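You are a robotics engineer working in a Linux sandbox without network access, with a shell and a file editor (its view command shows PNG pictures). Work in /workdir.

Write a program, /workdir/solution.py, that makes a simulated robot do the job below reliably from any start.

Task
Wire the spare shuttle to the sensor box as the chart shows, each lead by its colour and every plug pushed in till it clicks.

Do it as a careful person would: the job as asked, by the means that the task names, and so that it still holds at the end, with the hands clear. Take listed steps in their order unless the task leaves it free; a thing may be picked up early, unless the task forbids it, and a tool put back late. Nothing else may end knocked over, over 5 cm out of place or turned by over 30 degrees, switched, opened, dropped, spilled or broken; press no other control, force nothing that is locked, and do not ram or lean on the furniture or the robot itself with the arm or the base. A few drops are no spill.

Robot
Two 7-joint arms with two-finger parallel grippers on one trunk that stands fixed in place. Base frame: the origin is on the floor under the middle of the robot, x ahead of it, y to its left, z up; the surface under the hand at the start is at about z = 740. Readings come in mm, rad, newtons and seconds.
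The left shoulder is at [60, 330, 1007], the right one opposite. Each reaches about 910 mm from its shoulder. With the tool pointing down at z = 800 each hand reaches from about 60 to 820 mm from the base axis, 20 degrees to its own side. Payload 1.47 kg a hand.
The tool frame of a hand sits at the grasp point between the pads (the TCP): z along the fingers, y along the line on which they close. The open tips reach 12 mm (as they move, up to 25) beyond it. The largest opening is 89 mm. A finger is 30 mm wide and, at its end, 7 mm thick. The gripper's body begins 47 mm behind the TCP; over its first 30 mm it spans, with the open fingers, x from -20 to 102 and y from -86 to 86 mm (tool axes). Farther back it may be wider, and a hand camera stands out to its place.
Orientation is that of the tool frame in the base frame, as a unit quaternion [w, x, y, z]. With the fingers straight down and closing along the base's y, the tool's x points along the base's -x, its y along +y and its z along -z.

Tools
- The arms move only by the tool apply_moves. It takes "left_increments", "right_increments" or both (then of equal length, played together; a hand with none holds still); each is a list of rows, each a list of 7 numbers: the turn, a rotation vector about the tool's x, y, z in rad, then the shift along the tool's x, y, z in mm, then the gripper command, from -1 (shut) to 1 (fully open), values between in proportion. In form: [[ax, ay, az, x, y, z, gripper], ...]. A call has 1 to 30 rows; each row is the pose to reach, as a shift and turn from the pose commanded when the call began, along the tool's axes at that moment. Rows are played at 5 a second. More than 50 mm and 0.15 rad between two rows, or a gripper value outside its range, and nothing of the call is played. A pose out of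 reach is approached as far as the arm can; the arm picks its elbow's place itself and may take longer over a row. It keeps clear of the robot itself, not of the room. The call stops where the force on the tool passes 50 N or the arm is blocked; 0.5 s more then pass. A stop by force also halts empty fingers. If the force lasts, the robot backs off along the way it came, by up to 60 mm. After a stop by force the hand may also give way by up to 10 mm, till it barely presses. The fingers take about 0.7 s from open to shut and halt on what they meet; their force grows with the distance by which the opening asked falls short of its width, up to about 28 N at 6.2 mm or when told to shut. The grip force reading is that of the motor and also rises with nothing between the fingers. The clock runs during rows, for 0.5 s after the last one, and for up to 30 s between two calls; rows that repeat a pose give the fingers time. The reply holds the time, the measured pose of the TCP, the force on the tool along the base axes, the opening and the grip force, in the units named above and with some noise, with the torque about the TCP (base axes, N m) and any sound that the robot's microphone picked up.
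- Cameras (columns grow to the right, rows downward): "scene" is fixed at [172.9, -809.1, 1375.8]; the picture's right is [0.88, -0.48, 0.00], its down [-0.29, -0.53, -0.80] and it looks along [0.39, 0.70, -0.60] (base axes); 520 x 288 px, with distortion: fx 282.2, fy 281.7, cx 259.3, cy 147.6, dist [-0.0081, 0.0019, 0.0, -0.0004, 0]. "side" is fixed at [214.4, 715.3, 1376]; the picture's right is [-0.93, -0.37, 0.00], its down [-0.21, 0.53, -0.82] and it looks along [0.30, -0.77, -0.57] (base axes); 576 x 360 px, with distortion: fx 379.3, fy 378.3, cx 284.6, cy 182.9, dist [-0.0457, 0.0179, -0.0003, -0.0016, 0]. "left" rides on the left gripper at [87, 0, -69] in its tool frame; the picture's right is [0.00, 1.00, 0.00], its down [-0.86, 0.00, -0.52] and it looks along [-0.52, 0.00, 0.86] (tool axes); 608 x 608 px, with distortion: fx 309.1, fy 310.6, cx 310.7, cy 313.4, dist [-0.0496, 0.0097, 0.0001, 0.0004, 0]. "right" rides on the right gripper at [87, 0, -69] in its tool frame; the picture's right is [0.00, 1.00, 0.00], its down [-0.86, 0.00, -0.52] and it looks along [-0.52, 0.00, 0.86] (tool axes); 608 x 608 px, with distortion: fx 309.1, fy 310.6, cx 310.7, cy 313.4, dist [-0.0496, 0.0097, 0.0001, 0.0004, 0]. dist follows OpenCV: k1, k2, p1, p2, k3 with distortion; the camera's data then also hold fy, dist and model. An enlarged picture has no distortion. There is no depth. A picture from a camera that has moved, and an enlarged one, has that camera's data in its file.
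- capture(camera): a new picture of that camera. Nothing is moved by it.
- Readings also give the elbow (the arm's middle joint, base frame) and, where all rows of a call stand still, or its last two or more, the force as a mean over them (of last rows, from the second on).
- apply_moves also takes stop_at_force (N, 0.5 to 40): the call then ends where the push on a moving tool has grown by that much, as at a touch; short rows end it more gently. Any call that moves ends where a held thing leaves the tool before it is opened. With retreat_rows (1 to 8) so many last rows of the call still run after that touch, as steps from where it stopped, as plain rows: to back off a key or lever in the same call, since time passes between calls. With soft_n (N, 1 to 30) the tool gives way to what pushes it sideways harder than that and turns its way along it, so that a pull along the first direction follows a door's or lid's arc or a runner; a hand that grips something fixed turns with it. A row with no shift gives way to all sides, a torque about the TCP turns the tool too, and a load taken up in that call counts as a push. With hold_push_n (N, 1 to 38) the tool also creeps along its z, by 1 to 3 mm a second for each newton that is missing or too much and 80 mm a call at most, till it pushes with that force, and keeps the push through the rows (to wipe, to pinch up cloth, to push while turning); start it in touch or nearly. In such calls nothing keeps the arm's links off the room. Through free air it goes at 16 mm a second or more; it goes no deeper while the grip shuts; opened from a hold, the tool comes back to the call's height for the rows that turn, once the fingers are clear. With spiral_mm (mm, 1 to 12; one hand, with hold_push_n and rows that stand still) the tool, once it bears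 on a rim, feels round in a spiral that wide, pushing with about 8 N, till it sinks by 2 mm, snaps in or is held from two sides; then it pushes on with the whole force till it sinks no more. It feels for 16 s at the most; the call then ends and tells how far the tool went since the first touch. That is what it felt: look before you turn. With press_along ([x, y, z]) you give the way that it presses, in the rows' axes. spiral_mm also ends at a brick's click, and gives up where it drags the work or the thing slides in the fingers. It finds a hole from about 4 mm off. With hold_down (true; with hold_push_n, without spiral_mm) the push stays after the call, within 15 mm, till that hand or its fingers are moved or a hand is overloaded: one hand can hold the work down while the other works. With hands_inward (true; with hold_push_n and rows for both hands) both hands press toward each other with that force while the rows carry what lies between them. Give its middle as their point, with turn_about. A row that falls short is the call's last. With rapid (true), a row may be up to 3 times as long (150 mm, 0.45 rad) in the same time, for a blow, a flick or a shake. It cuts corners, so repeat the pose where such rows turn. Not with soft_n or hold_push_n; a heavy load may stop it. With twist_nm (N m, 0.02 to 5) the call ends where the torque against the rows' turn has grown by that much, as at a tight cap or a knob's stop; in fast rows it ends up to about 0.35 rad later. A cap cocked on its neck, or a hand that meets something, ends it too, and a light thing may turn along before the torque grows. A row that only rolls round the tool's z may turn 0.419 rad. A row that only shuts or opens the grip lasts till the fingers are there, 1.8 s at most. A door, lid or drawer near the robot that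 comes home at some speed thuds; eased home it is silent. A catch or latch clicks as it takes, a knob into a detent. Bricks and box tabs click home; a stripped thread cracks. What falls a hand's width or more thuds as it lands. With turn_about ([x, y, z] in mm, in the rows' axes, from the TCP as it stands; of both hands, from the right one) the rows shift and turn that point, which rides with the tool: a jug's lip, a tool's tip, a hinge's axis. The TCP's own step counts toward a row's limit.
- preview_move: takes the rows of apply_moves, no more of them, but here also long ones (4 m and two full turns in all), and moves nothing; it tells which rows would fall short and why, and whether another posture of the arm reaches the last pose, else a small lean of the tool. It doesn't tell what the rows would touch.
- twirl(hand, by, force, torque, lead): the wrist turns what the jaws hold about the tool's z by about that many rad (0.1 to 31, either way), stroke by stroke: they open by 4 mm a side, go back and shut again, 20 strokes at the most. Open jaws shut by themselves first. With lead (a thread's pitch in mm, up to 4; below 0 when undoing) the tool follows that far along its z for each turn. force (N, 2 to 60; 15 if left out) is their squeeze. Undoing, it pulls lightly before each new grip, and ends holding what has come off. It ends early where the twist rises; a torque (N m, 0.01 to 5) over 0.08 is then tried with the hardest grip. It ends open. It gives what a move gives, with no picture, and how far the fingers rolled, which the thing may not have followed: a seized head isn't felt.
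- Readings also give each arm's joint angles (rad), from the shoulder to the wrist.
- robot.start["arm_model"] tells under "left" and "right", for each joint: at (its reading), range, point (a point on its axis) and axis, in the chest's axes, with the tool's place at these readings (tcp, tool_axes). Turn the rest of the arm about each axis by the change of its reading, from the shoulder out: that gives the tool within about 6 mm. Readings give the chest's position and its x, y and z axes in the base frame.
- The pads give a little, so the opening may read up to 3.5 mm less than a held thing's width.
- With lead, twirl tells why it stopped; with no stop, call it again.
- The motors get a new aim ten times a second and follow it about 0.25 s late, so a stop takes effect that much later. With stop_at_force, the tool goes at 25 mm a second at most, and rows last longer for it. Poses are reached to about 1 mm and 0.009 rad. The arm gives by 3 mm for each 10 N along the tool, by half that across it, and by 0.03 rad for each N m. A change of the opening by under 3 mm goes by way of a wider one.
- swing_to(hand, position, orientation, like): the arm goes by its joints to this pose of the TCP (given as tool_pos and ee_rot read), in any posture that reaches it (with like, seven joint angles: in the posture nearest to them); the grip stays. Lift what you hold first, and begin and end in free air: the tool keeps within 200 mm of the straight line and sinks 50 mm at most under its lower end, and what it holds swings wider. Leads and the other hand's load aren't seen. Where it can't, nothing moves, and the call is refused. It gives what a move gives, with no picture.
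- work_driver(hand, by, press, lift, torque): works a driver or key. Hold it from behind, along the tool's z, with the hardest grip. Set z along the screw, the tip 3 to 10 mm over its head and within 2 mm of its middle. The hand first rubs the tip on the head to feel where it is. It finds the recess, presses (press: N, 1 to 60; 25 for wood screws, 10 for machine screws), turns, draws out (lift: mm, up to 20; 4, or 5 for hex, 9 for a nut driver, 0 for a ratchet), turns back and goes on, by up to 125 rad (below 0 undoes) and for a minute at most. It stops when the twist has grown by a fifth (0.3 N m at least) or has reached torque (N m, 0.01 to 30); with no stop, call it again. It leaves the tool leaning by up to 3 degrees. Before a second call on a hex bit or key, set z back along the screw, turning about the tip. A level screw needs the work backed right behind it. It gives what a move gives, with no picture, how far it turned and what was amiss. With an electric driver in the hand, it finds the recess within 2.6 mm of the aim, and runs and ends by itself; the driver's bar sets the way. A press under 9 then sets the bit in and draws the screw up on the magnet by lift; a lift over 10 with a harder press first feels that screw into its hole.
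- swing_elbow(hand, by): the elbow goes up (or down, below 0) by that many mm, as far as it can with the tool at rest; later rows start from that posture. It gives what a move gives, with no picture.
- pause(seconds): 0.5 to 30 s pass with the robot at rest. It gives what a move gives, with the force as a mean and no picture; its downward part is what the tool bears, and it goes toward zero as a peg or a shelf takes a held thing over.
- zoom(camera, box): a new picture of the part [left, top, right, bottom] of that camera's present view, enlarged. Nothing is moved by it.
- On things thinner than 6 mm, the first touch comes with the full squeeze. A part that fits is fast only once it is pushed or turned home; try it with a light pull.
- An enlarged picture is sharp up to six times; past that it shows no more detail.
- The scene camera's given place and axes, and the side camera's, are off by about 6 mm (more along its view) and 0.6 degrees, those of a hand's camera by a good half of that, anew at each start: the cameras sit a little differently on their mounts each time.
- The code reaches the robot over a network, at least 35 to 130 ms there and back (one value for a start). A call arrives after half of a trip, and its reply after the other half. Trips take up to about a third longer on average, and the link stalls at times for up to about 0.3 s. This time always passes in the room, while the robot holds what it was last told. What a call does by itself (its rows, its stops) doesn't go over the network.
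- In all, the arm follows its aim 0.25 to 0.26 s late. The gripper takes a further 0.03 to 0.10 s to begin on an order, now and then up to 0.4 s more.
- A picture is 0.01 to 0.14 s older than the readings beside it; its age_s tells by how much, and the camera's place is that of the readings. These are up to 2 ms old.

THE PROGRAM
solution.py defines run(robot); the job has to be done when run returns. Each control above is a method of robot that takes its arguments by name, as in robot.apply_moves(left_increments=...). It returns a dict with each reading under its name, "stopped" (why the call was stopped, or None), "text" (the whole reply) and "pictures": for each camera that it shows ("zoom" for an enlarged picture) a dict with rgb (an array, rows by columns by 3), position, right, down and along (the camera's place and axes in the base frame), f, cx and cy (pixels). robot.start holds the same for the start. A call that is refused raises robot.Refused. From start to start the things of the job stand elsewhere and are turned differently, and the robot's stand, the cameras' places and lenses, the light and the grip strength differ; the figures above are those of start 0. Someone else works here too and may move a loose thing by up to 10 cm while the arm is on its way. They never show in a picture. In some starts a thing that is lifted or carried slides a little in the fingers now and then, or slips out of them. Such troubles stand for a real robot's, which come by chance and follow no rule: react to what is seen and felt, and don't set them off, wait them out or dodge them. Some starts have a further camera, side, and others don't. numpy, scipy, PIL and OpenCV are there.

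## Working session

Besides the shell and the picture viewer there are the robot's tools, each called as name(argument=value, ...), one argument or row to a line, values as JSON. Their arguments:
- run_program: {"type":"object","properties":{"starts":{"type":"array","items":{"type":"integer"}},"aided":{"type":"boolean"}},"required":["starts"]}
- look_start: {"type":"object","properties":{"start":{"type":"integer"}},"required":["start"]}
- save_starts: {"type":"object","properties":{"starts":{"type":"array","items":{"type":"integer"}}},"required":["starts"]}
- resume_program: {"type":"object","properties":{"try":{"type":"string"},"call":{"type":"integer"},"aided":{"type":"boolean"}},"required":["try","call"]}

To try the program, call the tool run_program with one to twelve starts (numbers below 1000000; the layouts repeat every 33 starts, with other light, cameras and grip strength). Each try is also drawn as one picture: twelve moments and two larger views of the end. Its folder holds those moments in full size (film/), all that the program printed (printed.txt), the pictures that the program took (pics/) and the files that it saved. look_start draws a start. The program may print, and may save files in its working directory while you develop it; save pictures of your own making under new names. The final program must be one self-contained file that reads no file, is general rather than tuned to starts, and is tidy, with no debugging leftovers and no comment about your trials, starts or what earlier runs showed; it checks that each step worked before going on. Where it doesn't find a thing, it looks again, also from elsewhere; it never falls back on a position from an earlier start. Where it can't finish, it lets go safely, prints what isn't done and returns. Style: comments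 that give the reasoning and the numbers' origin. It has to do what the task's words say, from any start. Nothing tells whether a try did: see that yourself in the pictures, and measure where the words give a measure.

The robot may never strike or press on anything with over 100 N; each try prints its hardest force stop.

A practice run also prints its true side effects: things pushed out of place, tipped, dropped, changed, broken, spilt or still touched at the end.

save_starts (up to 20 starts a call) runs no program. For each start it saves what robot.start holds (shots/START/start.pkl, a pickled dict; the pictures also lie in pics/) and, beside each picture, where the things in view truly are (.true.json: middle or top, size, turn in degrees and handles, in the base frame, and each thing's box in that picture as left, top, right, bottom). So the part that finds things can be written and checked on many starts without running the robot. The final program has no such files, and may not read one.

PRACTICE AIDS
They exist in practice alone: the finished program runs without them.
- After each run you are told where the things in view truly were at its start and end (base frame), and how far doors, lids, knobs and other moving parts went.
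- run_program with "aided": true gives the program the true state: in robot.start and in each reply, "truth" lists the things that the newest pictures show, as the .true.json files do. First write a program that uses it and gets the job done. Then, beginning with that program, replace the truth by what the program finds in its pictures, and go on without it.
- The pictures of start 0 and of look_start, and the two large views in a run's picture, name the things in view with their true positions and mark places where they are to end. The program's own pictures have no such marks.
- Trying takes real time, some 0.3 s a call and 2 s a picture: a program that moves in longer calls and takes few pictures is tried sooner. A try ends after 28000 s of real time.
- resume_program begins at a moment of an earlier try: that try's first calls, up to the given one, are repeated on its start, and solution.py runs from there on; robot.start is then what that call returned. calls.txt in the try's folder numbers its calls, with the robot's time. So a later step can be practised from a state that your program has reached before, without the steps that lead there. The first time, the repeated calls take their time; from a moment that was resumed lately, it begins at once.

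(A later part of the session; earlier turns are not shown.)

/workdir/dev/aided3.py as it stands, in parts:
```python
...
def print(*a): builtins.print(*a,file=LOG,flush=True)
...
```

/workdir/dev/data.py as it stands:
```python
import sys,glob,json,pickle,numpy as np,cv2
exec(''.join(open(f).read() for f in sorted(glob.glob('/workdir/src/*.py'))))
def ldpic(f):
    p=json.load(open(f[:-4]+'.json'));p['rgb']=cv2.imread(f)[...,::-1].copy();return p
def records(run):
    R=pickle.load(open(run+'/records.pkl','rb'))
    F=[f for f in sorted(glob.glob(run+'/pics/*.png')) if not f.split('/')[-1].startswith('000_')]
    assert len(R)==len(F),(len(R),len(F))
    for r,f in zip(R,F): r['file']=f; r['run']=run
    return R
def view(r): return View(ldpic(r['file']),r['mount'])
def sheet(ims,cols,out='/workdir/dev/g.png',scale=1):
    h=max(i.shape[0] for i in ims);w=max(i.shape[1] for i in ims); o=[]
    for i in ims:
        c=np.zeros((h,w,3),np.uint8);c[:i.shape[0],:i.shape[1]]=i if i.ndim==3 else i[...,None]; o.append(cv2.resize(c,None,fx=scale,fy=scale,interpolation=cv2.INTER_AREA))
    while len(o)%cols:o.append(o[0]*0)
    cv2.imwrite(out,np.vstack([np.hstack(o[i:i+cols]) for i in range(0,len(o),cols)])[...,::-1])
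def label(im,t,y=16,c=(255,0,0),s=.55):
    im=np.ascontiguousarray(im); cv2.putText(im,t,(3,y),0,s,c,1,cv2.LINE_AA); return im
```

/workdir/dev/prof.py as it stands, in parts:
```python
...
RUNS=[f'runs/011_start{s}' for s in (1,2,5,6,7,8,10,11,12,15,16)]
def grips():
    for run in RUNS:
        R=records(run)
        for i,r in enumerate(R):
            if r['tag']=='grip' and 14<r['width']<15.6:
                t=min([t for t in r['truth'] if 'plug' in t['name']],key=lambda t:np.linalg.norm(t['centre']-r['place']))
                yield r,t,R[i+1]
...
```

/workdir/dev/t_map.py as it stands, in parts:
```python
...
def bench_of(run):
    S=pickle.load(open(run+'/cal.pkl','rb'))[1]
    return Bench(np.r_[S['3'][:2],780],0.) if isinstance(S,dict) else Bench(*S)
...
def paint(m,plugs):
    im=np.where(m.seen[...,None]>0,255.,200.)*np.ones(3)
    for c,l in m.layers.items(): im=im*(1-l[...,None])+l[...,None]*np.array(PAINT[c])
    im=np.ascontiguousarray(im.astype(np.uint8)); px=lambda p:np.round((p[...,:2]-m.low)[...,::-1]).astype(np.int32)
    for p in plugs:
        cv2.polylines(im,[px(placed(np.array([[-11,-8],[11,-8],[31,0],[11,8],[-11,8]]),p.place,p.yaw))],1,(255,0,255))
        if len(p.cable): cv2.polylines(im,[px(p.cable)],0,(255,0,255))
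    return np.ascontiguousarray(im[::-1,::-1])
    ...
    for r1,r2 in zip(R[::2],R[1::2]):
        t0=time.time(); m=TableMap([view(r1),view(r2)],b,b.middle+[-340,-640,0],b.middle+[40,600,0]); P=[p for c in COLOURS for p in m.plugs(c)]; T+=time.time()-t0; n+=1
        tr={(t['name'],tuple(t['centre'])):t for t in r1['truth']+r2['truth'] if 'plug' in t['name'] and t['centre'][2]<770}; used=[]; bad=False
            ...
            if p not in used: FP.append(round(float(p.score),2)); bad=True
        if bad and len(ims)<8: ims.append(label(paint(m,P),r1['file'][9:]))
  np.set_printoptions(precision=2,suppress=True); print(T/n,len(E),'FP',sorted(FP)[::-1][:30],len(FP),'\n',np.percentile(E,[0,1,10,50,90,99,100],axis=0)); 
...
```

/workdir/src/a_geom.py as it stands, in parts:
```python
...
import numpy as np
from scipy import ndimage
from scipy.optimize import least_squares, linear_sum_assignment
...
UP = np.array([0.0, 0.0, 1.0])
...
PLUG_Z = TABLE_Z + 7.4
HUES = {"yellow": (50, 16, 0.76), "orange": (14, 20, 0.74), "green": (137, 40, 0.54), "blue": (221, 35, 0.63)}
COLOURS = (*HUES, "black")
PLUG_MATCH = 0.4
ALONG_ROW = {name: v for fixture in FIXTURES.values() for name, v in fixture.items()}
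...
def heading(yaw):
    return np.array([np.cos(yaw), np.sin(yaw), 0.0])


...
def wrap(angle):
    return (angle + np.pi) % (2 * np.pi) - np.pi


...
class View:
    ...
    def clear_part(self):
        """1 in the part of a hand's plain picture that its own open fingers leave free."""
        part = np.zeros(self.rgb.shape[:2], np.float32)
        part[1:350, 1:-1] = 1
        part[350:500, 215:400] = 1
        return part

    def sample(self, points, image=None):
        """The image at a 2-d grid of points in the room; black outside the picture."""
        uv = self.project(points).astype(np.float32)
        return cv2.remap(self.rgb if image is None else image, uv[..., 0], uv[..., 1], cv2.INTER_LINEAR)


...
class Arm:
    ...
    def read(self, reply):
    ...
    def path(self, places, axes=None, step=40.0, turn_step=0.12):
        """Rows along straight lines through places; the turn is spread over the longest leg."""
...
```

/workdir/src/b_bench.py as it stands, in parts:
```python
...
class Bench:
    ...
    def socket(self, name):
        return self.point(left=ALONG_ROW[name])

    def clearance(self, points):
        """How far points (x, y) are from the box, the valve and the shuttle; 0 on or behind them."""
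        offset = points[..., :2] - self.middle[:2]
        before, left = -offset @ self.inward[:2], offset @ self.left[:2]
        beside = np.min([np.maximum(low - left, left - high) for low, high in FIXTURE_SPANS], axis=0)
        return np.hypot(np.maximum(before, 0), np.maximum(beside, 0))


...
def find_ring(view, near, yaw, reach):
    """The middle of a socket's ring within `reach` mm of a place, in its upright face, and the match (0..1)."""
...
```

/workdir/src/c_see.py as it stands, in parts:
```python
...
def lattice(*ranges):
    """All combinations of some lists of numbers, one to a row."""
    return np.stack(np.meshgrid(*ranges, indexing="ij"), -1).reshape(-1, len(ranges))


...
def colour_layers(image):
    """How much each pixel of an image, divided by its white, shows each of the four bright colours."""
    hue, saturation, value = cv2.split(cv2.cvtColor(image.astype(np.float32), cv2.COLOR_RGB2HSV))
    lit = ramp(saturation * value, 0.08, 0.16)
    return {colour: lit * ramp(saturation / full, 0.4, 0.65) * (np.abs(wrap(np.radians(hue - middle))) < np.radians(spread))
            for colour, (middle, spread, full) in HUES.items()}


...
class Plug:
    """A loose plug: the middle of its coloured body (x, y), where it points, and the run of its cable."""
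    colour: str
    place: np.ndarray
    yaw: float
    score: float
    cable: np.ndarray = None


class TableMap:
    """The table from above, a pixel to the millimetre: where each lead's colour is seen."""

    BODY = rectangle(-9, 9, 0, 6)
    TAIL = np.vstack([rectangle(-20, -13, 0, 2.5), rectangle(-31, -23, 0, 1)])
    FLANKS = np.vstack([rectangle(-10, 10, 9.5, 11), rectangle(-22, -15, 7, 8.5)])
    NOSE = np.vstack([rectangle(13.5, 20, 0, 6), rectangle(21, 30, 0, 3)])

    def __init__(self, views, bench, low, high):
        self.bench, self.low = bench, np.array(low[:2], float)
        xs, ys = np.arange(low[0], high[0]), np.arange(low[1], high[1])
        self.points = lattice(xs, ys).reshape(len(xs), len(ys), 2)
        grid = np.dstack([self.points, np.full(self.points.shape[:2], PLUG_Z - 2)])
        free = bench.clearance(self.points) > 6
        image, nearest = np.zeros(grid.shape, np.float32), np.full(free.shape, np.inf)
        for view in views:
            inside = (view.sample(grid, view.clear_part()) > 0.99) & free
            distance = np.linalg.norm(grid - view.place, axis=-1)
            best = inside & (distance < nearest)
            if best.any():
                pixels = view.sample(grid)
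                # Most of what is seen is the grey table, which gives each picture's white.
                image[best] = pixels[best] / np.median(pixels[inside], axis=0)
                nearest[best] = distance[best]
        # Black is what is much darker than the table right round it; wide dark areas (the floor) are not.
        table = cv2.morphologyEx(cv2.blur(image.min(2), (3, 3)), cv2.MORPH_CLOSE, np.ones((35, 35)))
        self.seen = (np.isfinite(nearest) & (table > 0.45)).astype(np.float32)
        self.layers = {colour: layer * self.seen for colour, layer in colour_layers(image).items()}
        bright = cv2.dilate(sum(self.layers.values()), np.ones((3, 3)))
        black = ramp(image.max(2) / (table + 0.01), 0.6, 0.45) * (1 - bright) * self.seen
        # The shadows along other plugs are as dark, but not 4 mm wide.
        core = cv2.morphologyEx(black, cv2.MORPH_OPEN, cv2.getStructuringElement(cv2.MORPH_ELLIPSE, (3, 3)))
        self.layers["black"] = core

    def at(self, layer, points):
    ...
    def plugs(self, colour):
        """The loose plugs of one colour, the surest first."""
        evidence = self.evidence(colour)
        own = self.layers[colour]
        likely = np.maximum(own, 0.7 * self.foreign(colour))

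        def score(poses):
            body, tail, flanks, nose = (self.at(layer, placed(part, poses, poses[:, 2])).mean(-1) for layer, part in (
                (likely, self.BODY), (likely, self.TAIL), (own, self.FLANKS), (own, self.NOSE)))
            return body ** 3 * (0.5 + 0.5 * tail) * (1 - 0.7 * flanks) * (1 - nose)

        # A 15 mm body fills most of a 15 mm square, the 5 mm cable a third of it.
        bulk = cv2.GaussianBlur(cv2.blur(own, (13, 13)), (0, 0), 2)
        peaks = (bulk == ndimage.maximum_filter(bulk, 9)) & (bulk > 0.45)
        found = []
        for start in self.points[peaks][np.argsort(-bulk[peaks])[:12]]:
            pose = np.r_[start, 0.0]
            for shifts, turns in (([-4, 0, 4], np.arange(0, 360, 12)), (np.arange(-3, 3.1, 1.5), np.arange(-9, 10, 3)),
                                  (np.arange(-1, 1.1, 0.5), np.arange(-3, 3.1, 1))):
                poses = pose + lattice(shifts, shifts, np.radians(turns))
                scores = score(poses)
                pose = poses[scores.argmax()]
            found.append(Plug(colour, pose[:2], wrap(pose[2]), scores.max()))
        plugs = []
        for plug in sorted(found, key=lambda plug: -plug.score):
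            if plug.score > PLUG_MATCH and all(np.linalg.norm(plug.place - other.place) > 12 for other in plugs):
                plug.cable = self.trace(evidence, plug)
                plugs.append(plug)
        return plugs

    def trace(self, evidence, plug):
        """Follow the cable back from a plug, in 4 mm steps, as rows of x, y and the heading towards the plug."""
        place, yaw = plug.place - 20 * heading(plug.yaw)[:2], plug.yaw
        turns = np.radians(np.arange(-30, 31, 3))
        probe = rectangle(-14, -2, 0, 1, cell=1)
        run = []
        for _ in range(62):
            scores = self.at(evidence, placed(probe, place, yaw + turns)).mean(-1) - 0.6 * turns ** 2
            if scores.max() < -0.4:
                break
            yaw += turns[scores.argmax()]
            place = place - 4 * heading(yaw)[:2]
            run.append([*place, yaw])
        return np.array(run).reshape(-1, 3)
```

View /workdir/dev/g.png

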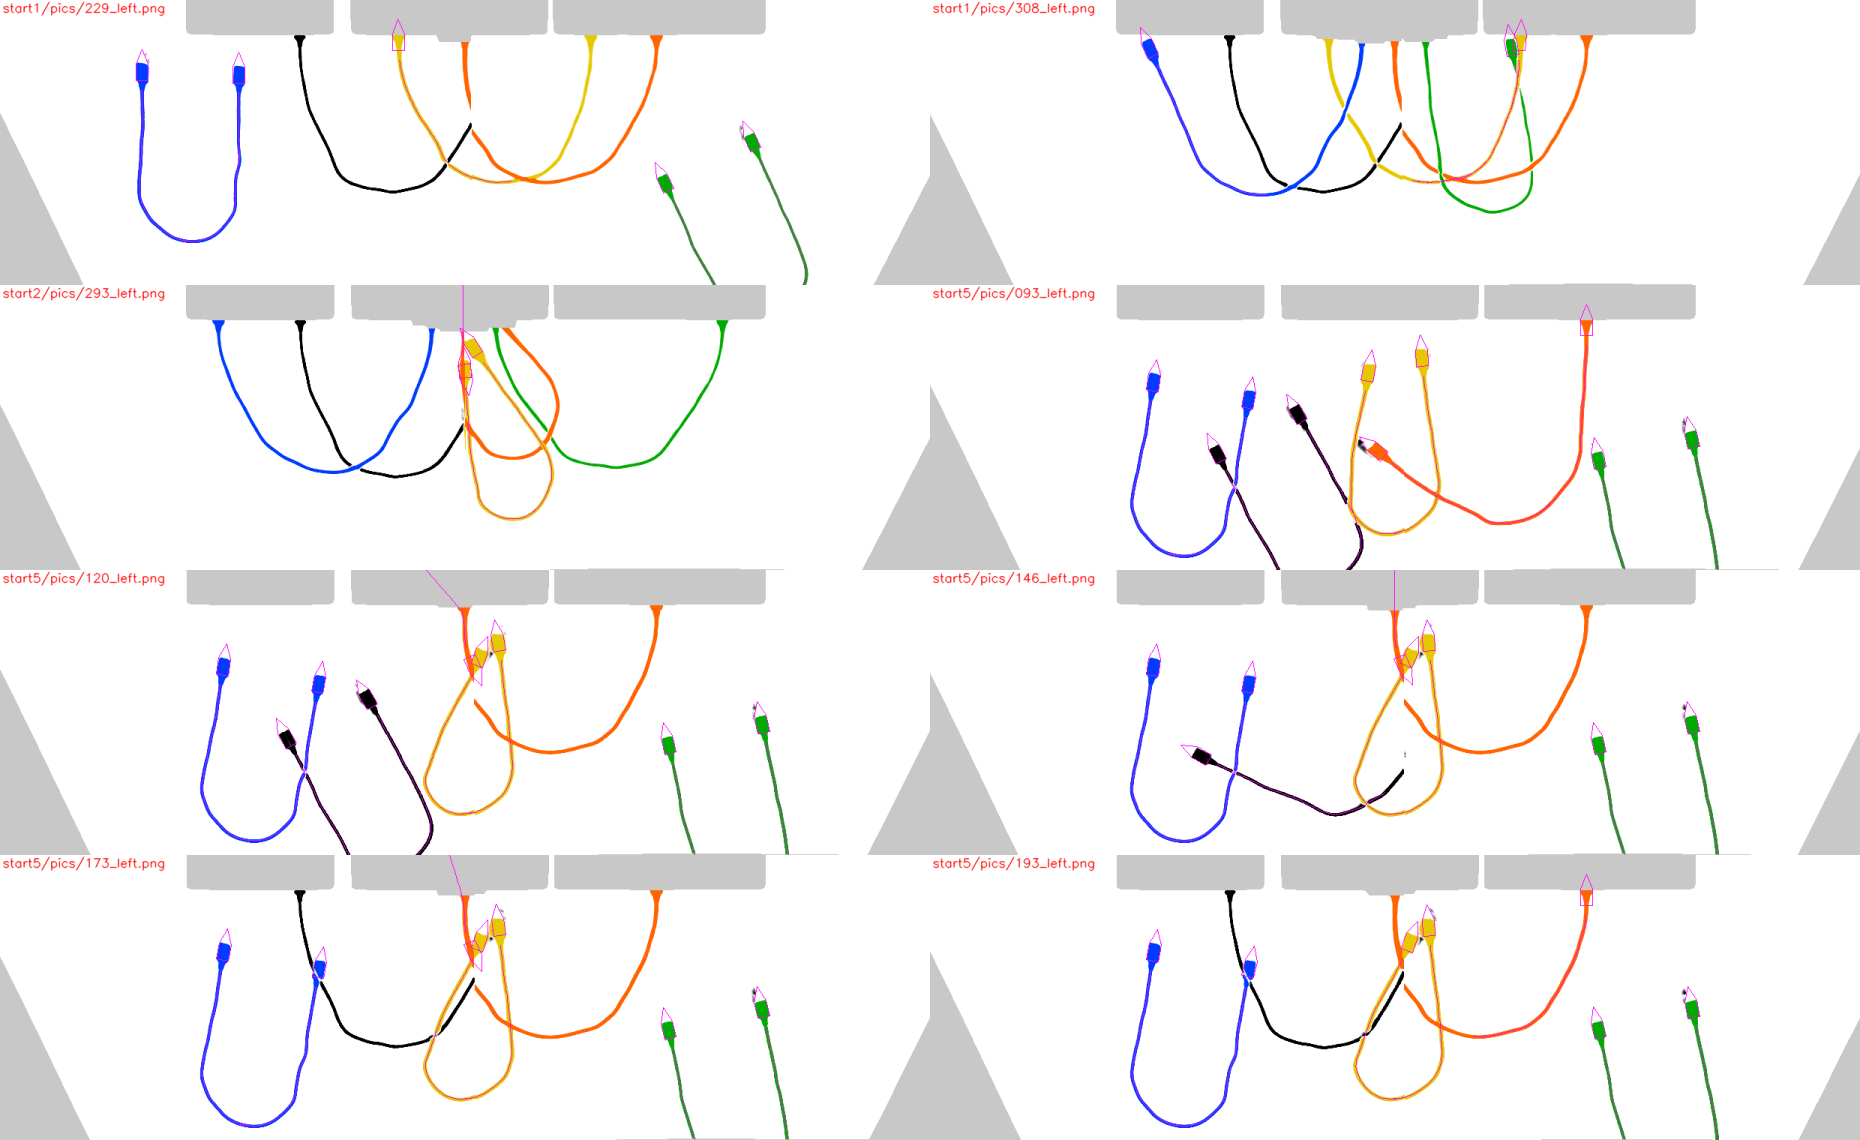

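```bash
cd /workdir; python3 - <<'E'
s=open('src/c_see.py').read()
a=s.index("    def __init__(self, views, bench"); b=s.index("        # Black is what is much darker")
s=s[:a]+'''    def __init__(self, view, bench, centre, reach):
        self.bench, self.eye, self.low = bench, view.place, np.asarray(centre[:2]) - reach
        sides = [np.arange(2 * half) for half in reach]
        self.points = self.low + lattice(*sides).reshape(len(sides[0]), -1, 2)
        grid = np.dstack([self.points, np.full(self.points.shape[:2], PLUG_Z - 2)])
        inside = (view.sample(grid, view.clear_part()) > 0.99) & (bench.clearance(self.points) > 6)
        # Most of what is seen is the grey table, which gives the picture's white.
        image = view.sample(grid).astype(np.float32) * inside[..., None]
        self.white = np.median(image[inside], axis=0)
        image /= self.white
'''+s[b:]
s=s.replace("self.seen = (np.isfinite(nearest) & (table > 0.45))","self.seen = (inside & (table > 0.45))")
s=s.replace('''        core = cv2.morphologyEx(black, cv2.MORPH_OPEN, cv2.getStructuringElement(cv2.MORPH_ELLIPSE, (3, 3)))
        self.layers["black"] = core
''','''        self.layers["black"] = cv2.morphologyEx(black, cv2.MORPH_OPEN, cv2.getStructuringElement(cv2.MORPH_CROSS, (3, 3)))
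''')
s=s.replace("    score: float\n    cable: np.ndarray = None\n","    score: float\n    table: \"TableMap\"\n    cable: np.ndarray\n")
a=s.index("        found = []\n"); b=s.index("    def trace(")
s=s[:a]+'''        found = []
        for start in self.points[peaks][np.argsort(-bulk[peaks])[:12]]:
            pose = np.r_[start, 0.0]
            for shifts, turns in (([-4, 0, 4], np.arange(0, 360, 12)), (np.arange(-3, 3.1, 1.5), np.arange(-9, 10, 3)),
                                  (np.arange(-1, 1.1, 0.5), np.arange(-3, 3.1, 1))):
                poses = pose + lattice(shifts, shifts, np.radians(turns))
                scores = score(poses)
                pose = poses[scores > scores.max() - 0.005].mean(0) if len(turns) < 10 else poses[scores.argmax()]
            place, yaw = pose[:2], wrap(pose[2])
            # Seen from above, a seated plug looks like one that lies with its nose inside the box.
            if scores.max() > PLUG_MATCH and self.bench.clearance(place + 22 * heading(yaw)[:2]) > 0:
                found.append(Plug(colour, place, yaw, scores.max(), self, self.trace(evidence, place, yaw)))
        return distinct(found)

'''+s[b:]
s=s.replace('''    def trace(self, evidence, plug):''','''    def trace(self, evidence, place, yaw):''').replace("        place, yaw = plug.place - 20 * heading(plug.yaw)[:2], plug.yaw\n","        place = place - 20 * heading(yaw)[:2]\n")
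s=s.replace('''class TableMap:''','''def distinct(plugs):
    """Of several sightings of one plug, keep the surest."""
    kept = []
    for plug in sorted(plugs, key=lambda plug: -plug.score):
        if all(np.linalg.norm(plug.place - other.place) > 12 for other in kept):
            kept.append(plug)
    return kept


class TableMap:''')
open('src/c_see.py','w').write(s)
s=open('dev/t_map.py').read()
s=s.replace("m=TableMap([view(r1),view(r2)],b,b.middle+[-340,-640,0],b.middle+[40,600,0]); P=[p for c in COLOURS for p in m.plugs(c)]","M=[TableMap(v,b,[b.middle[0]-150,v.place[1]],(200,330)) for v in (view(r1),view(r2))]; P=[p for c in COLOURS for p in distinct([p for m in M for p in m.plugs(c)])]")
s=s.replace("ims.append(label(paint(m,P),r1['file'][9:]))","ims.append(label(np.hstack([paint(m,P) for m in M]),r1['file'][9:]))")
open('dev/t_map.py','w').write(s)
E
python3 dev/t_map.py 2>&1 | tail -30
cat > src/bb_chart.py <<'E'


# ---------------------------------------------------------------- the chart

def lettering(ink):
    """An inked area stretched to a fixed size and blurred, so that different typefaces can be compared."""
    rows, columns = np.nonzero(ink > 0.5)
    if len(rows) < 10:
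        return np.zeros(24 * 160)
    ink = ink[rows.min():rows.max() + 1, columns.min():columns.max() + 1].astype(np.float32)
    ink = cv2.GaussianBlur(cv2.resize(ink, (160, 24), interpolation=cv2.INTER_AREA), (0, 0), 1.5).ravel()
    return (ink - ink.mean()) / (np.linalg.norm(ink - ink.mean()) + 1e-6)


def written(text):
    """A text as the chart would print it, in a plain bold typeface."""
    letters = []
    for letter in text:
        page = cv2.putText(np.zeros((90, 90), np.uint8), letter, (10, 75), cv2.FONT_HERSHEY_SIMPLEX, 2.6, 1, 10)
        columns = np.flatnonzero(page.any(0))
        letters.append(page[:, columns[0] - 3:columns[-1] + 4] if len(columns) else page[:, :24])
    return lettering(np.hstack(letters))


def best_match(likeness, names):
    """One name for each row, by the best total likeness; None unless each row's own favourite is that name."""
    _, columns = linear_sum_assignment(-likeness)
    return [names[k] for k in columns] if (columns == likeness.argmax(1)).all() else None


def chart_frames(rgb):
    """Corners (clockwise from the top left) of the five frames round the names in an upright picture."""
    grey = cv2.cvtColor(rgb, cv2.COLOR_RGB2GRAY).astype(np.float32)
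    paper = cv2.morphologyEx(grey, cv2.MORPH_CLOSE, np.ones((15, 15)))
    contours, family = cv2.findContours((grey < 0.86 * paper).astype(np.uint8), cv2.RETR_CCOMP, cv2.CHAIN_APPROX_NONE)
    frames = []
    for contour, (_, _, _, parent) in zip(contours, family[0] if contours else []):
        hull = cv2.convexHull(contour)[:, 0].astype(np.float32)
        corners = hull[[(hull @ way).argmax() for way in ([-1, -2], [1, -2], [1, 2], [-1, 2])]]
        width, height = np.linalg.norm(corners[1] - corners[0]), np.linalg.norm(corners[3] - corners[0])
        if parent >= 0 and width > 40 and 3 < width / (height + 1) < 8 and (
                cv2.contourArea(corners) > 0.85 * cv2.contourArea(hull)):
            frames.append(corners)
    stacks = [[other for other in frames if np.abs(other - frame)[:, 0].max() < 0.4 * np.ptp(frame[:, 0])]
              for frame in frames]
    stacks = [stack for stack in stacks if len(stack) == 5]
    return np.array(sorted(stacks[0], key=lambda corners: corners[0, 1])) if stacks else None


def flatten_chart(rgb, frames):
    """The chart's five rows seen square on, 100 pixels to a row, as a share of the paper's white."""
    square = [[[500, top], [880, top], [880, top + 74], [500, top + 74]] for top in 13 + 100 * np.arange(5)]
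    warp, _ = cv2.findHomography(frames.reshape(-1, 2), np.float32(square).reshape(-1, 2))
    page = cv2.warpPerspective(rgb, warp, (900, 500), flags=cv2.INTER_CUBIC).astype(np.float32)
    return page / np.percentile(page[:, 500:880], 70, axis=(0, 1))
E
cat > dev/t_chart.py <<'E'
import sys,time; sys.path.insert(0,'dev')
from data import *
ims=[]
for s in (1,2,5,6,7,8,10,11,12,15,16):
    for r in [r for r in records(f'runs/011_start{s}') if r['tag']=='chart'][:1]:
        rgb=view(r).rgb[::-1,::-1].copy(); f=chart_frames(rgb)
        if f is None: print(s,'none'); ims.append(rgb[200:,:]); continue
        ims.append(np.clip(flatten_chart(rgb,f)*220,0,255).astype(np.uint8))
sheet(ims,4,scale=.5)
E
python3 dev/t_chart.py
```

```text
miss start12/pics/126_left.png green plug [598.0, -239.0, 747.0]
miss start12/pics/155_left.png black plug [585.0, 270.0, 748.0]
miss start12/pics/155_left.png green plug [598.0, -239.0, 747.0]
miss start12/pics/183_left.png green plug [598.0, -239.0, 747.0]
miss start12/pics/212_left.png green plug [598.0, -239.0, 747.0]
miss start12/pics/231_left.png green plug [598.0, -239.0, 747.0]
miss start12/pics/259_left.png green plug [598.0, -239.0, 747.0]
miss start12/pics/283_left.png green plug [598.0, -239.0, 747.0]
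0.48727233547809695 653 FP [0.56, 0.55, 0.54, 0.54, 0.53, 0.52, 0.52, 0.51, 0.5, 0.5, 0.5, 0.5, 0.5, 0.49, 0.49, 0.49, 0.49, 0.48, 0.48, 0.48, 0.48, 0.48, 0.48, 0.48, 0.47, 0.47, 0.47, 0.47, 0.47, 0.47] 83 
 [[-3.44 -3.02 -6.88  0.6   1.  ]
 [-2.09 -1.84 -4.83  0.74 62.  ]
 [-0.64 -1.04 -1.14  0.91 62.  ]
 [ 1.03  0.17  0.07  0.99 62.  ]
 [ 3.04  1.96  1.62  1.   62.  ]
 [ 5.23  3.22  4.58  1.   62.  ]
 [ 6.01  3.54  5.83  1.   62.  ]]
```

View /workdir/dev/g.png

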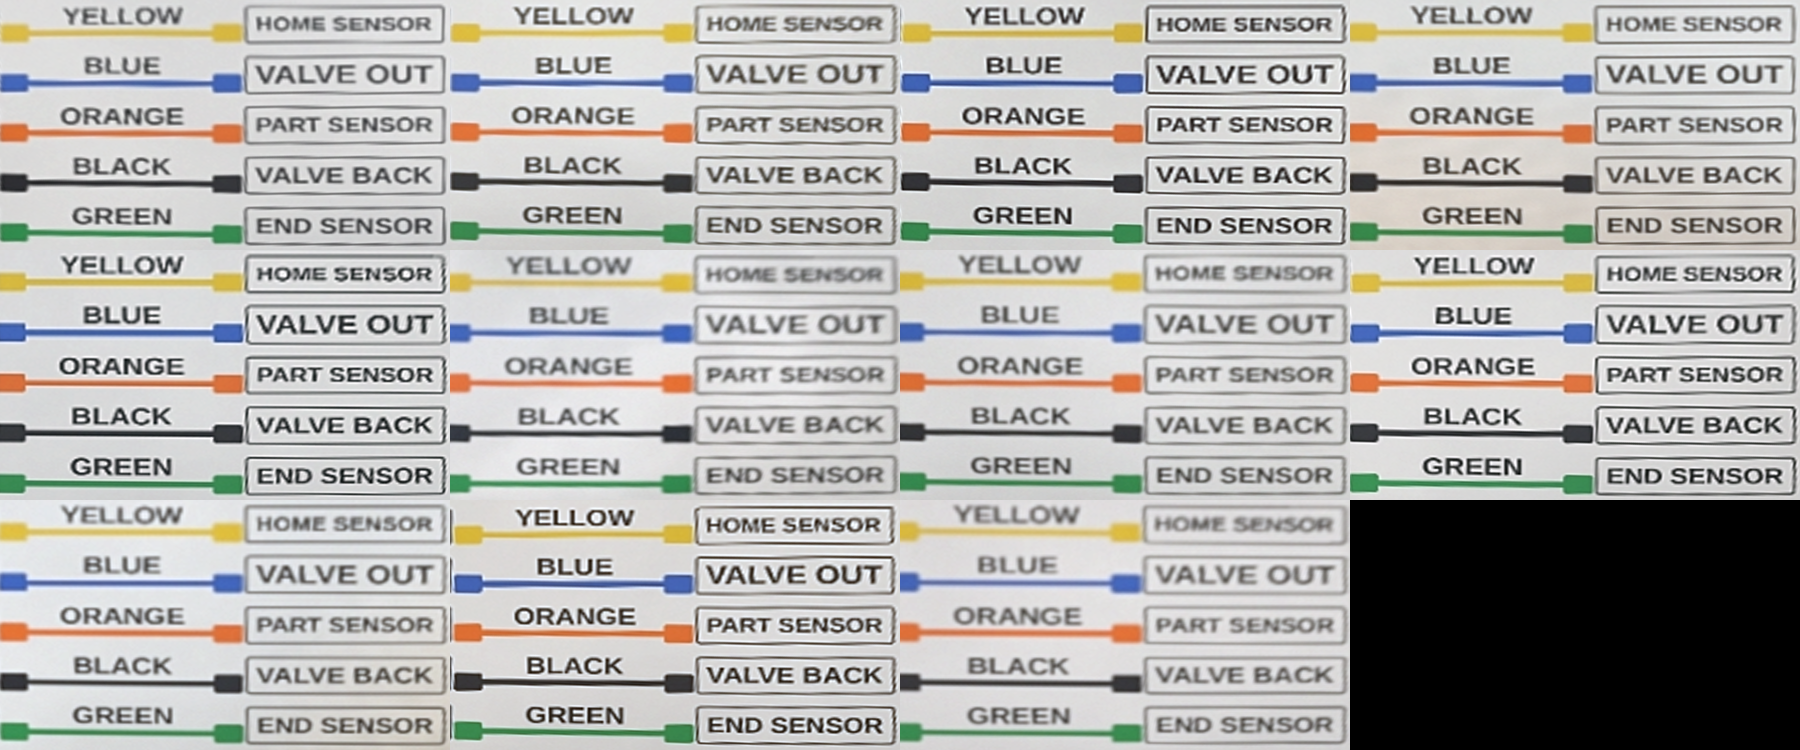

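```bash
cd /workdir; python3 - <<'E'
s=open('src/bb_chart.py').read()
a=s.index("def flatten_chart")
s=s[:a]+'''def read_chart(picture):
    """{colour: (port, far socket)} from a hand's picture of the chart, or None if it can't be read for sure."""
    rgb = np.ascontiguousarray(picture[::-1, ::-1])  # the hand's camera sees the bench upside down
    frames = chart_frames(rgb)
    if frames is None:
        return None
    # Seen square on, at 100 pixels to a row: the port's tile, the lead's sketch, then the framed name.
    square = [[[650, top], [1030, top], [1030, top + 74], [650, top + 74]] for top in 13 + 100 * np.arange(5)]
    warp, _ = cv2.findHomography(frames.reshape(-1, 2), np.float32(square).reshape(-1, 2))
    page = cv2.warpPerspective(rgb, warp, (1050, 500), flags=cv2.INTER_CUBIC).astype(np.float32)
    ports, names, colours = [], [], []
    for row in page.reshape(5, 100, -1, 3):
        row = row / np.percentile(row[:, 650:1030], 75, axis=(0, 1))
        name, tile = 1 - row[24:76, 661:1019].mean(2), row[20:80, 50:125].mean(2)
        names.append(lettering(name / np.percentile(name, 98)))
        tile = tile - np.percentile(tile, 30)
        ports.append(lettering(tile / np.percentile(tile, 98)))
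        end = row[56:74, 595:625]
        shares = [layer.mean() for layer in colour_layers(end).values()]
        colours.append(shares + [(end.max(2) < 0.5).mean() * (1 - sum(shares))])
    port_names = [name for name in ALONG_ROW if name.isdigit()]
    far_names = [name for name in ALONG_ROW if not name.isdigit()]
    LIKE.append([np.array(ports) @ np.array([written(n) for n in port_names]).T, np.array(names) @ np.array([written(n) for n in far_names]).T, np.array(colours), page])
    columns = (best_match(np.array(colours), COLOURS),
               best_match(np.array(ports) @ np.array([written(name) for name in port_names]).T, port_names),
               best_match(np.array(names) @ np.array([written(name) for name in far_names]).T, far_names))
    return {colour: (port, name) for colour, port, name in zip(*columns)} if all(columns) else None
'''
open('src/bb_chart.py','w').write(s)
E
cat > dev/t_chart.py <<'E'
import sys,time; sys.path.insert(0,'dev')
import data
from data import *
data.LIKE=L=[]
np.set_printoptions(precision=2,suppress=True,linewidth=200)
res=[]
for s in (1,2,5,6,7,8,10,11,12,15,16):
    for r in [r for r in records(f'runs/011_start{s}') if r['tag']=='chart'][:1]:
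        res.append(str(read_chart(view(r).rgb)))
from collections import Counter; print(Counter(res))
for k in range(3):
    A=np.array([l[k] for l in L]); print(np.hstack([A.min(0),np.zeros((5,1)),A.max(0)]))
sheet([np.clip(l[3],0,255).astype(np.uint8) for l in L[:4]],4,scale=.4)
E
python3 dev/t_chart.py
```

```text
Counter({'None': 11})
[[-0.75 -0.36 -0.33 -0.42 -0.31  0.   -0.1   0.45  0.19  0.21  0.12]
 [-0.32 -0.19 -0.35 -0.5  -0.    0.    0.09  0.93  0.36  0.1   0.14]
 [-0.47 -0.26 -0.42 -0.26 -0.01  0.    0.39  0.55  0.76  0.4   0.52]
 [-0.56 -0.12 -0.35 -0.23  0.03  0.    0.36  0.12  0.18  0.76  0.13]
 [-0.61 -0.15 -0.32 -0.21 -0.07  0.    0.19  0.15  0.56  0.17  0.89]]
[[-0.15 -0.03  0.56  0.36 -0.16  0.   -0.04  0.02  0.85  0.56 -0.  ]
 [ 0.57  0.17 -0.1  -0.06  0.04  0.    0.64  0.24 -0.06 -0.01  0.08]
 [-0.05 -0.02  0.32  0.57  0.15  0.    0.01  0.01  0.43  0.69  0.22]
 [-0.13  0.52 -0.05  0.08  0.1   0.   -0.06  0.64  0.03  0.13  0.15]
 [ 0.09  0.12 -0.04  0.08  0.85  0.    0.14  0.17  0.02  0.11  0.92]]
[[1. 0. 0. 0. 0. 0. 1. 0. 0. 0. 0.]
 [0. 0. 0. 1. 0. 0. 0. 0. 0. 1. 0.]
 [0. 1. 0. 0. 0. 0. 0. 1. 0. 0. 0.]
 [0. 0. 0. 0. 1. 0. 0. 0. 0. 0. 1.]
 [0. 0. 1. 0. 0. 0. 0. 0. 1. 0. 0.]]
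```

```bash
cd /workdir; python3 - <<'E'
import sys; sys.path.insert(0,'dev')
from data import *
from PIL import Image,ImageDraw,ImageFont,features
print(features.check('freetype2'))
g=cv2.imread('dev/g.png')
f=ImageFont.load_default(60); im=Image.new('L',(g.shape[1],170)); ImageDraw.Draw(im).text((5,5),'12345 HOME SENSOR PART VALVE OUT BACK END',font=f,fill=255,stroke_width=1,stroke_fill=255)
im=np.array(im); cv2.putText(im,'12345 HOME SENSOR PART VALVE OUT',(5,150),0,2.2,255,9)
cv2.imwrite('dev/g.png',np.vstack([g,np.dstack([im]*3)]))
E
```

```text
True
```

View /workdir/dev/g.png

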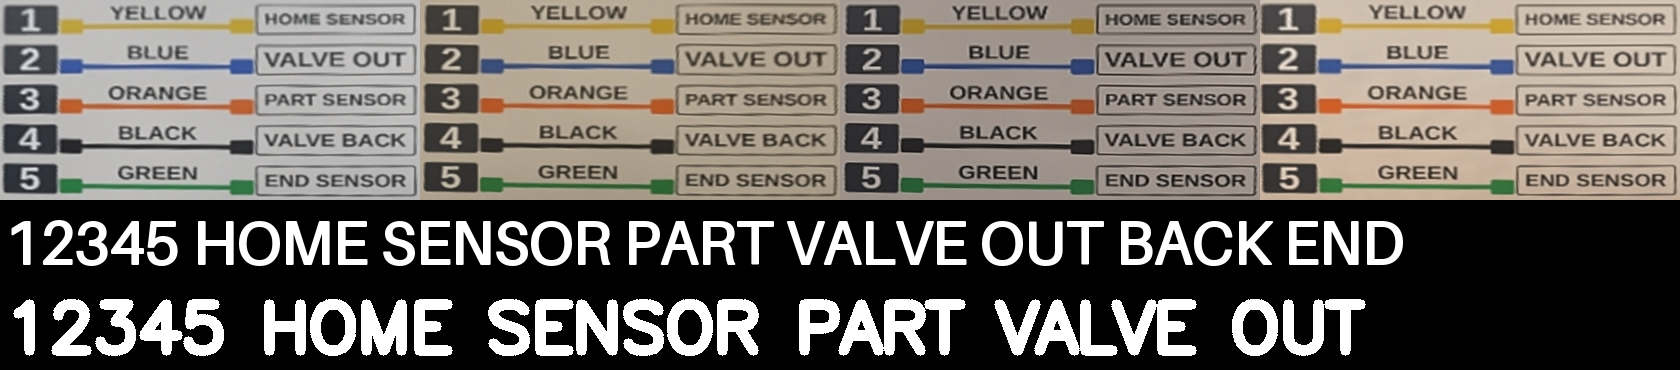

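```bash
cd /workdir; python3 - <<'E'
s=open('src/bb_chart.py').read()
a=s.index("    letters = []\n"); b=s.index("def best_match")
s=s[:a]+'''    page = Image.new("L", (600, 90))
    ImageDraw.Draw(page).text((5, 5), text, 255, ImageFont.load_default(60), stroke_width=1)
    return lettering(np.array(page) / 255)


'''+s[b:]
a=s.index("    # Seen square on")
s=s[:a]+'''    # Seen square on, at 100 pixels to a row: the end of the lead's sketch, then the framed name.
    square = [[[100, top], [480, top], [480, top + 74], [100, top + 74]] for top in 13 + 100 * np.arange(5)]
    warp, _ = cv2.findHomography(frames.reshape(-1, 2), np.float32(square).reshape(-1, 2))
    page = cv2.warpPerspective(rgb, warp, (500, 500), flags=cv2.INTER_CUBIC).astype(np.float32)
    names, colours = [], []
    for row in page.reshape(5, 100, -1, 3):
        row = row / np.percentile(row[:, 100:480], 75, axis=(0, 1))
        ink = 1 - row[24:76, 111:469].mean(2)
        names.append(lettering(ink / np.percentile(ink, 97)))
        end = row[56:74, 45:75]
        shares = [layer.mean() for layer in colour_layers(end).values()]
        colours.append(shares + [(end.max(2) < 0.5).mean() * (1 - sum(shares))])
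    far_names = [name for name in ALONG_ROW if not name.isdigit()]
    LIKE.append([np.array(names) @ np.array([written(n) for n in far_names]).T, np.array(colours), page])
    colours = best_match(np.array(colours), COLOURS)
    names = best_match(np.array(names) @ np.array([written(name) for name in far_names]).T, far_names)
    # The rows are those of ports 1 to 5, from the top.
    return colours and names and {colour: (port, name) for port, colour, name in zip("12345", colours, names)}
'''
open('src/bb_chart.py','w').write(s)
s=open('src/a_geom.py').read()
s=s.replace("from scipy import ndimage","from PIL import Image, ImageDraw, ImageFont\nfrom scipy import ndimage")
open('src/a_geom.py','w').write(s)
E
sed -i 's/range(3)/range(1)/; s/l\[3\]/l[2]/' dev/t_chart.py; python3 dev/t_chart.py
```

```text
Counter({"{'yellow': ('1', 'HOME SENSOR'), 'blue': ('2', 'VALVE OUT'), 'orange': ('3', 'PART SENSOR'), 'black': ('4', 'VALVE BACK'), 'green': ('5', 'END SENSOR')}": 11})
[[-0.21 -0.09  0.52  0.11 -0.12  0.   -0.1  -0.02  0.76  0.28  0.01]
 [ 0.73  0.15 -0.11 -0.08  0.01  0.    0.81  0.21 -0.08 -0.05  0.05]
 [-0.13 -0.07  0.1   0.75  0.12  0.   -0.08 -0.02  0.17  0.91  0.2 ]
 [-0.11  0.67 -0.03  0.03  0.16  0.   -0.05  0.74  0.04  0.08  0.2 ]
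 [-0.01  0.11 -0.02  0.14  0.75  0.    0.05  0.17  0.06  0.17  0.91]]
```

```bash
cd /workdir; sed -i '/LIKE.append/d' src/bb_chart.py; cat > src/cc_held.py <<'E'


# ---------------------------------------------------------------- a plug in the hand or in a socket

def plug_skin(view, tip, forward, behind):
    """The upper side of a plug, unrolled: a row for each distance behind its tip."""
    side = np.cross(UP, forward)
    around = np.radians(np.arange(-50, 51, 4))[:, None]
    return view.sample(tip - behind[:, None, None] * forward + PLUG_RADIUS * (np.cos(around) * UP + np.sin(around) * side))


def colour_share(pixels, colour):
    """The share of some pixels, divided by their white, that have a lead's colour."""
    layers = colour_layers(pixels)
    if colour == "black":
        return np.mean((pixels.max(2) < 0.6) * (1 - sum(layers.values())))
    return layers[colour].mean()


def collar_shift(view, tip, forward):
    """How much farther forward than expected a held plug is, by the edge between its body and its bright collar."""
    behind = np.arange(COLLAR_END - 14, COLLAR_END + 14, 0.1)
    skin = np.log(plug_skin(view, tip, forward, behind).min(2) + 12.0).mean(1)
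    # A step from bright to dark, with a collar's length of bright before it and dark body after it.
    sharp = -ndimage.gaussian_filter1d(skin, 2, order=1)
    broad = np.convolve(np.pad(skin, 60, "edge"), np.r_[-np.ones(60), 0, np.ones(60)] / 60, "valid")
    best = np.argmax(np.maximum(sharp, 0) * np.maximum(broad, 0))
    return COLLAR_END - behind[best], broad[best]
E
sed -i 's/^PLUG_MATCH = 0.4/PLUG_MATCH = 0.5\nPLUG_RADIUS = 7.5\nCOLLAR_END = 20.0/' src/a_geom.py
cat > dev/t_held.py <<'E'
import sys,time; sys.path.insert(0,'dev')
from prof import *
from t_map import bench_of
np.set_printoptions(precision=2,suppress=True,linewidth=200); E=[]; pc=lambda E:np.percentile(E,[0,2,10,50,90,98,100],axis=0).T
W={}
for run in RUNS:
    b=bench_of(run)
    for r in [r for r in records(run) if r['tag']=='survey'][:2]:
        v=view(r); W[run,r['side']]=TableMap(v,b,[b.middle[0]-150,v.place[1]],(100,200)).white
for r,t,p in grips():
    if p['tag']!='pre': continue
    row=[]
    for q in (r,p):
        t2=min([t for t in q['truth'] if 'plug' in t['name']],key=lambda t:np.linalg.norm(t['centre']-q['place']))
        d=np.cross(q['axes'][:,1],UP); d/=np.linalg.norm(d); tip=q['place']+33.5*d-UP*(r['place'][2]-PLUG_Z); v=view(q)
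        sh,c=collar_shift(v,tip,d); true=(t2['centre']-q['place'])@d-7
        skin=plug_skin(v,tip+sh*d,d,np.arange(23,39,.5))/W[q['run'],q['side']]
        row+=[sh-true,c,colour_share(skin,t['name'][:-5]),max(colour_share(skin,c) for c in HUES if c!=t['name'][:-5]),sh]
    E.append(row[:4]+row[5:9]+[row[9]-row[4]])
    if abs(E[-1][-1])>1 or min(row[2],row[7])<.5: print(p['file'][9:],t['name'],t2['tilt'],np.array(E[-1]))
print(pc(E))
CH={'1':'yellow','HOME SENSOR':'yellow','2':'blue','VALVE OUT':'blue','3':'orange','PART SENSOR':'orange','4':'black','VALVE BACK':'black','5':'green','END SENSOR':'green'}
for tag in('survey','final'):
  S={0:[],1:[]}
  for run in RUNS:
    b=bench_of(run)
    for r in [r for r in records(run) if r['tag']==tag][::1 if tag=='final' else 3]:
        v=view(r)
        for n in ALONG_ROW:
            s=b.socket(n)
            if abs(s[1]-v.place[1])>(170 if tag=='survey' else 100): continue
            f=any('plug' in t['name'] and np.linalg.norm(t['centre']-s+[15,0,0])<5 for t in r['truth'])
            skin=plug_skin(v,s+11.5*b.inward,b.inward,np.arange(24,40,.5))/W[run,r['side']]
            S[int(f)].append([find_ring(v,s,0,3)[1],colour_share(skin,CH[n]) if CH[n]!='black' else np.nan,colour_share(skin,CH[n]) if CH[n]=='black' else np.nan])
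  for f in S: print(tag,f,len(S[f]),'\n',np.nanpercentile(S[f],[0,2,10,50,90,98,100],axis=0).T)
E
python3 dev/t_held.py 2>&1 | tail -42
```

```text
start1/pics/245_zoom.png blue plug 90 [-0.02  1.12  0.79  0.    1.    0.81  0.92  0.    1.2 ]
start2/pics/169_zoom.png black plug 90 [-1.6   1.21  0.98  0.   -0.1   1.21  0.99  0.    1.2 ]
start2/pics/260_zoom.png green plug 90 [-0.97  1.23  0.49  0.   -0.3   1.06  0.66  0.    0.2 ]
start2/pics/284_zoom.png green plug 98 [-0.6   0.49  0.63  0.14  7.7   0.64  0.08  0.51  7.1 ]
start5/pics/111_zoom.png orange plug 90 [ 0.7   1.01  0.85  0.   -0.9   0.86  0.79  0.   -1.6 ]
start6/pics/303_zoom.png green plug 90 [ 0.51  1.25  0.29  0.    0.8   0.82  0.93  0.   -0.1 ]
start7/pics/268_zoom.png blue plug 90 [-1.62  1.28  0.96  0.    1.2   1.19  0.95  0.    2.  ]
start11/pics/321_zoom.png green plug 90 [ 0.02  1.37  0.07  0.   -0.7   1.24  0.69  0.   -0.1 ]
start12/pics/275_zoom.png blue plug 90 [-0.34  1.01  0.7   0.   -1.7   0.87  0.94  0.   -1.5 ]
start12/pics/299_zoom.png green plug 90 [-0.19  1.17  0.46  0.    0.4   1.03  0.54  0.    0.5 ]
start12/pics/327_zoom.png green plug 88 [  1.19   0.64   0.4    0.5  -10.4    0.29   0.84   0.   -11.5 ]
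[[ -1.9   -1.71  -1.16   0.12   1.19   2.09   2.64]
 [  0.49   0.8    0.99   1.17   1.4    1.51   1.6 ]
 [  0.07   0.4    0.7    0.96   1.     1.     1.  ]
 [  0.     0.     0.     0.     0.     0.     0.5 ]
 [-10.4   -1.8   -1.2    0.     1.2    1.9    7.7 ]
 [  0.29   0.66   0.82   1.09   1.3    1.5    1.54]
 [  0.08   0.63   0.75   0.96   1.     1.     1.  ]
 [  0.     0.     0.     0.     0.     0.     0.51]
 [-11.5   -1.5   -0.6    0.     0.5    1.2    7.1 ]]
survey 0 188 
 [[0.69 0.72 0.74 0.82 0.87 0.88 0.9 ]
 [0.   0.   0.   0.   0.2  0.22 0.26]
 [0.73 0.74 0.77 0.9  1.   1.   1.  ]]
survey 1 120 
 [[0.   0.   0.19 0.25 0.4  0.48 0.5 ]
 [0.99 1.   1.   1.   1.   1.   1.  ]
 [1.   1.   1.   1.   1.   1.   1.  ]]
final 0 15 
 [[0.81 0.82 0.83 0.88 0.91 0.91 0.91]
 [0.   0.   0.   0.   0.6  0.61 0.61]
 [0.96 0.96 0.96 0.97 0.97 0.97 0.97]]
final 1 95 
 [[0.   0.   0.12 0.25 0.32 0.36 0.37]
 [0.94 0.97 1.   1.   1.   1.   1.  ]
 [1.   1.   1.   1.   1.   1.   1.  ]]
```

```bash
cd /workdir; python3 - <<'E'
import sys; sys.path.insert(0,'dev')
from prof import *
np.set_printoptions(precision=2,suppress=True,linewidth=200)
for tag in('grip','pre'):
  for run in RUNS[:3]:
    E=[(np.array(r['cam'])-r['place'])@r['axes'] for r in records(run) if r['tag']==tag]; print(tag,np.mean(E,0),np.std(E,0))
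E=[]
for r,t,p in grips():
    if p['tag']!='pre': continue
    o=[]
    for q in (r,p):
        d=np.cross(r['axes'][:,1],UP); d/=np.linalg.norm(d); tip=33.5*d-UP*(r['place'][2]-PLUG_Z)
        M=q['axes']@r['axes'].T; o.append(collar_shift(view(q),q['place']+M@tip,M@d)[0])
    E.append(o[1]-o[0])
print(np.percentile(E,[0,2,10,50,90,98,100]))
E
```

```text
grip [ 86.71   0.48 -69.93] [0.37 0.47 0.27]
grip [ 87.34  -0.3  -69.86] [0.47 0.37 0.36]
grip [ 86.75   0.27 -69.65] [0.25 0.35 0.16]
pre [ 86.74   0.58 -69.94] [0.13 0.35 0.28]
pre [ 87.05  -0.59 -69.86] [0.4  0.43 0.33]
pre [ 86.9    0.25 -69.61] [0.22 0.34 0.2 ]
[-11.4  -1.3  -0.6   0.    0.6   1.1   7.2]
```

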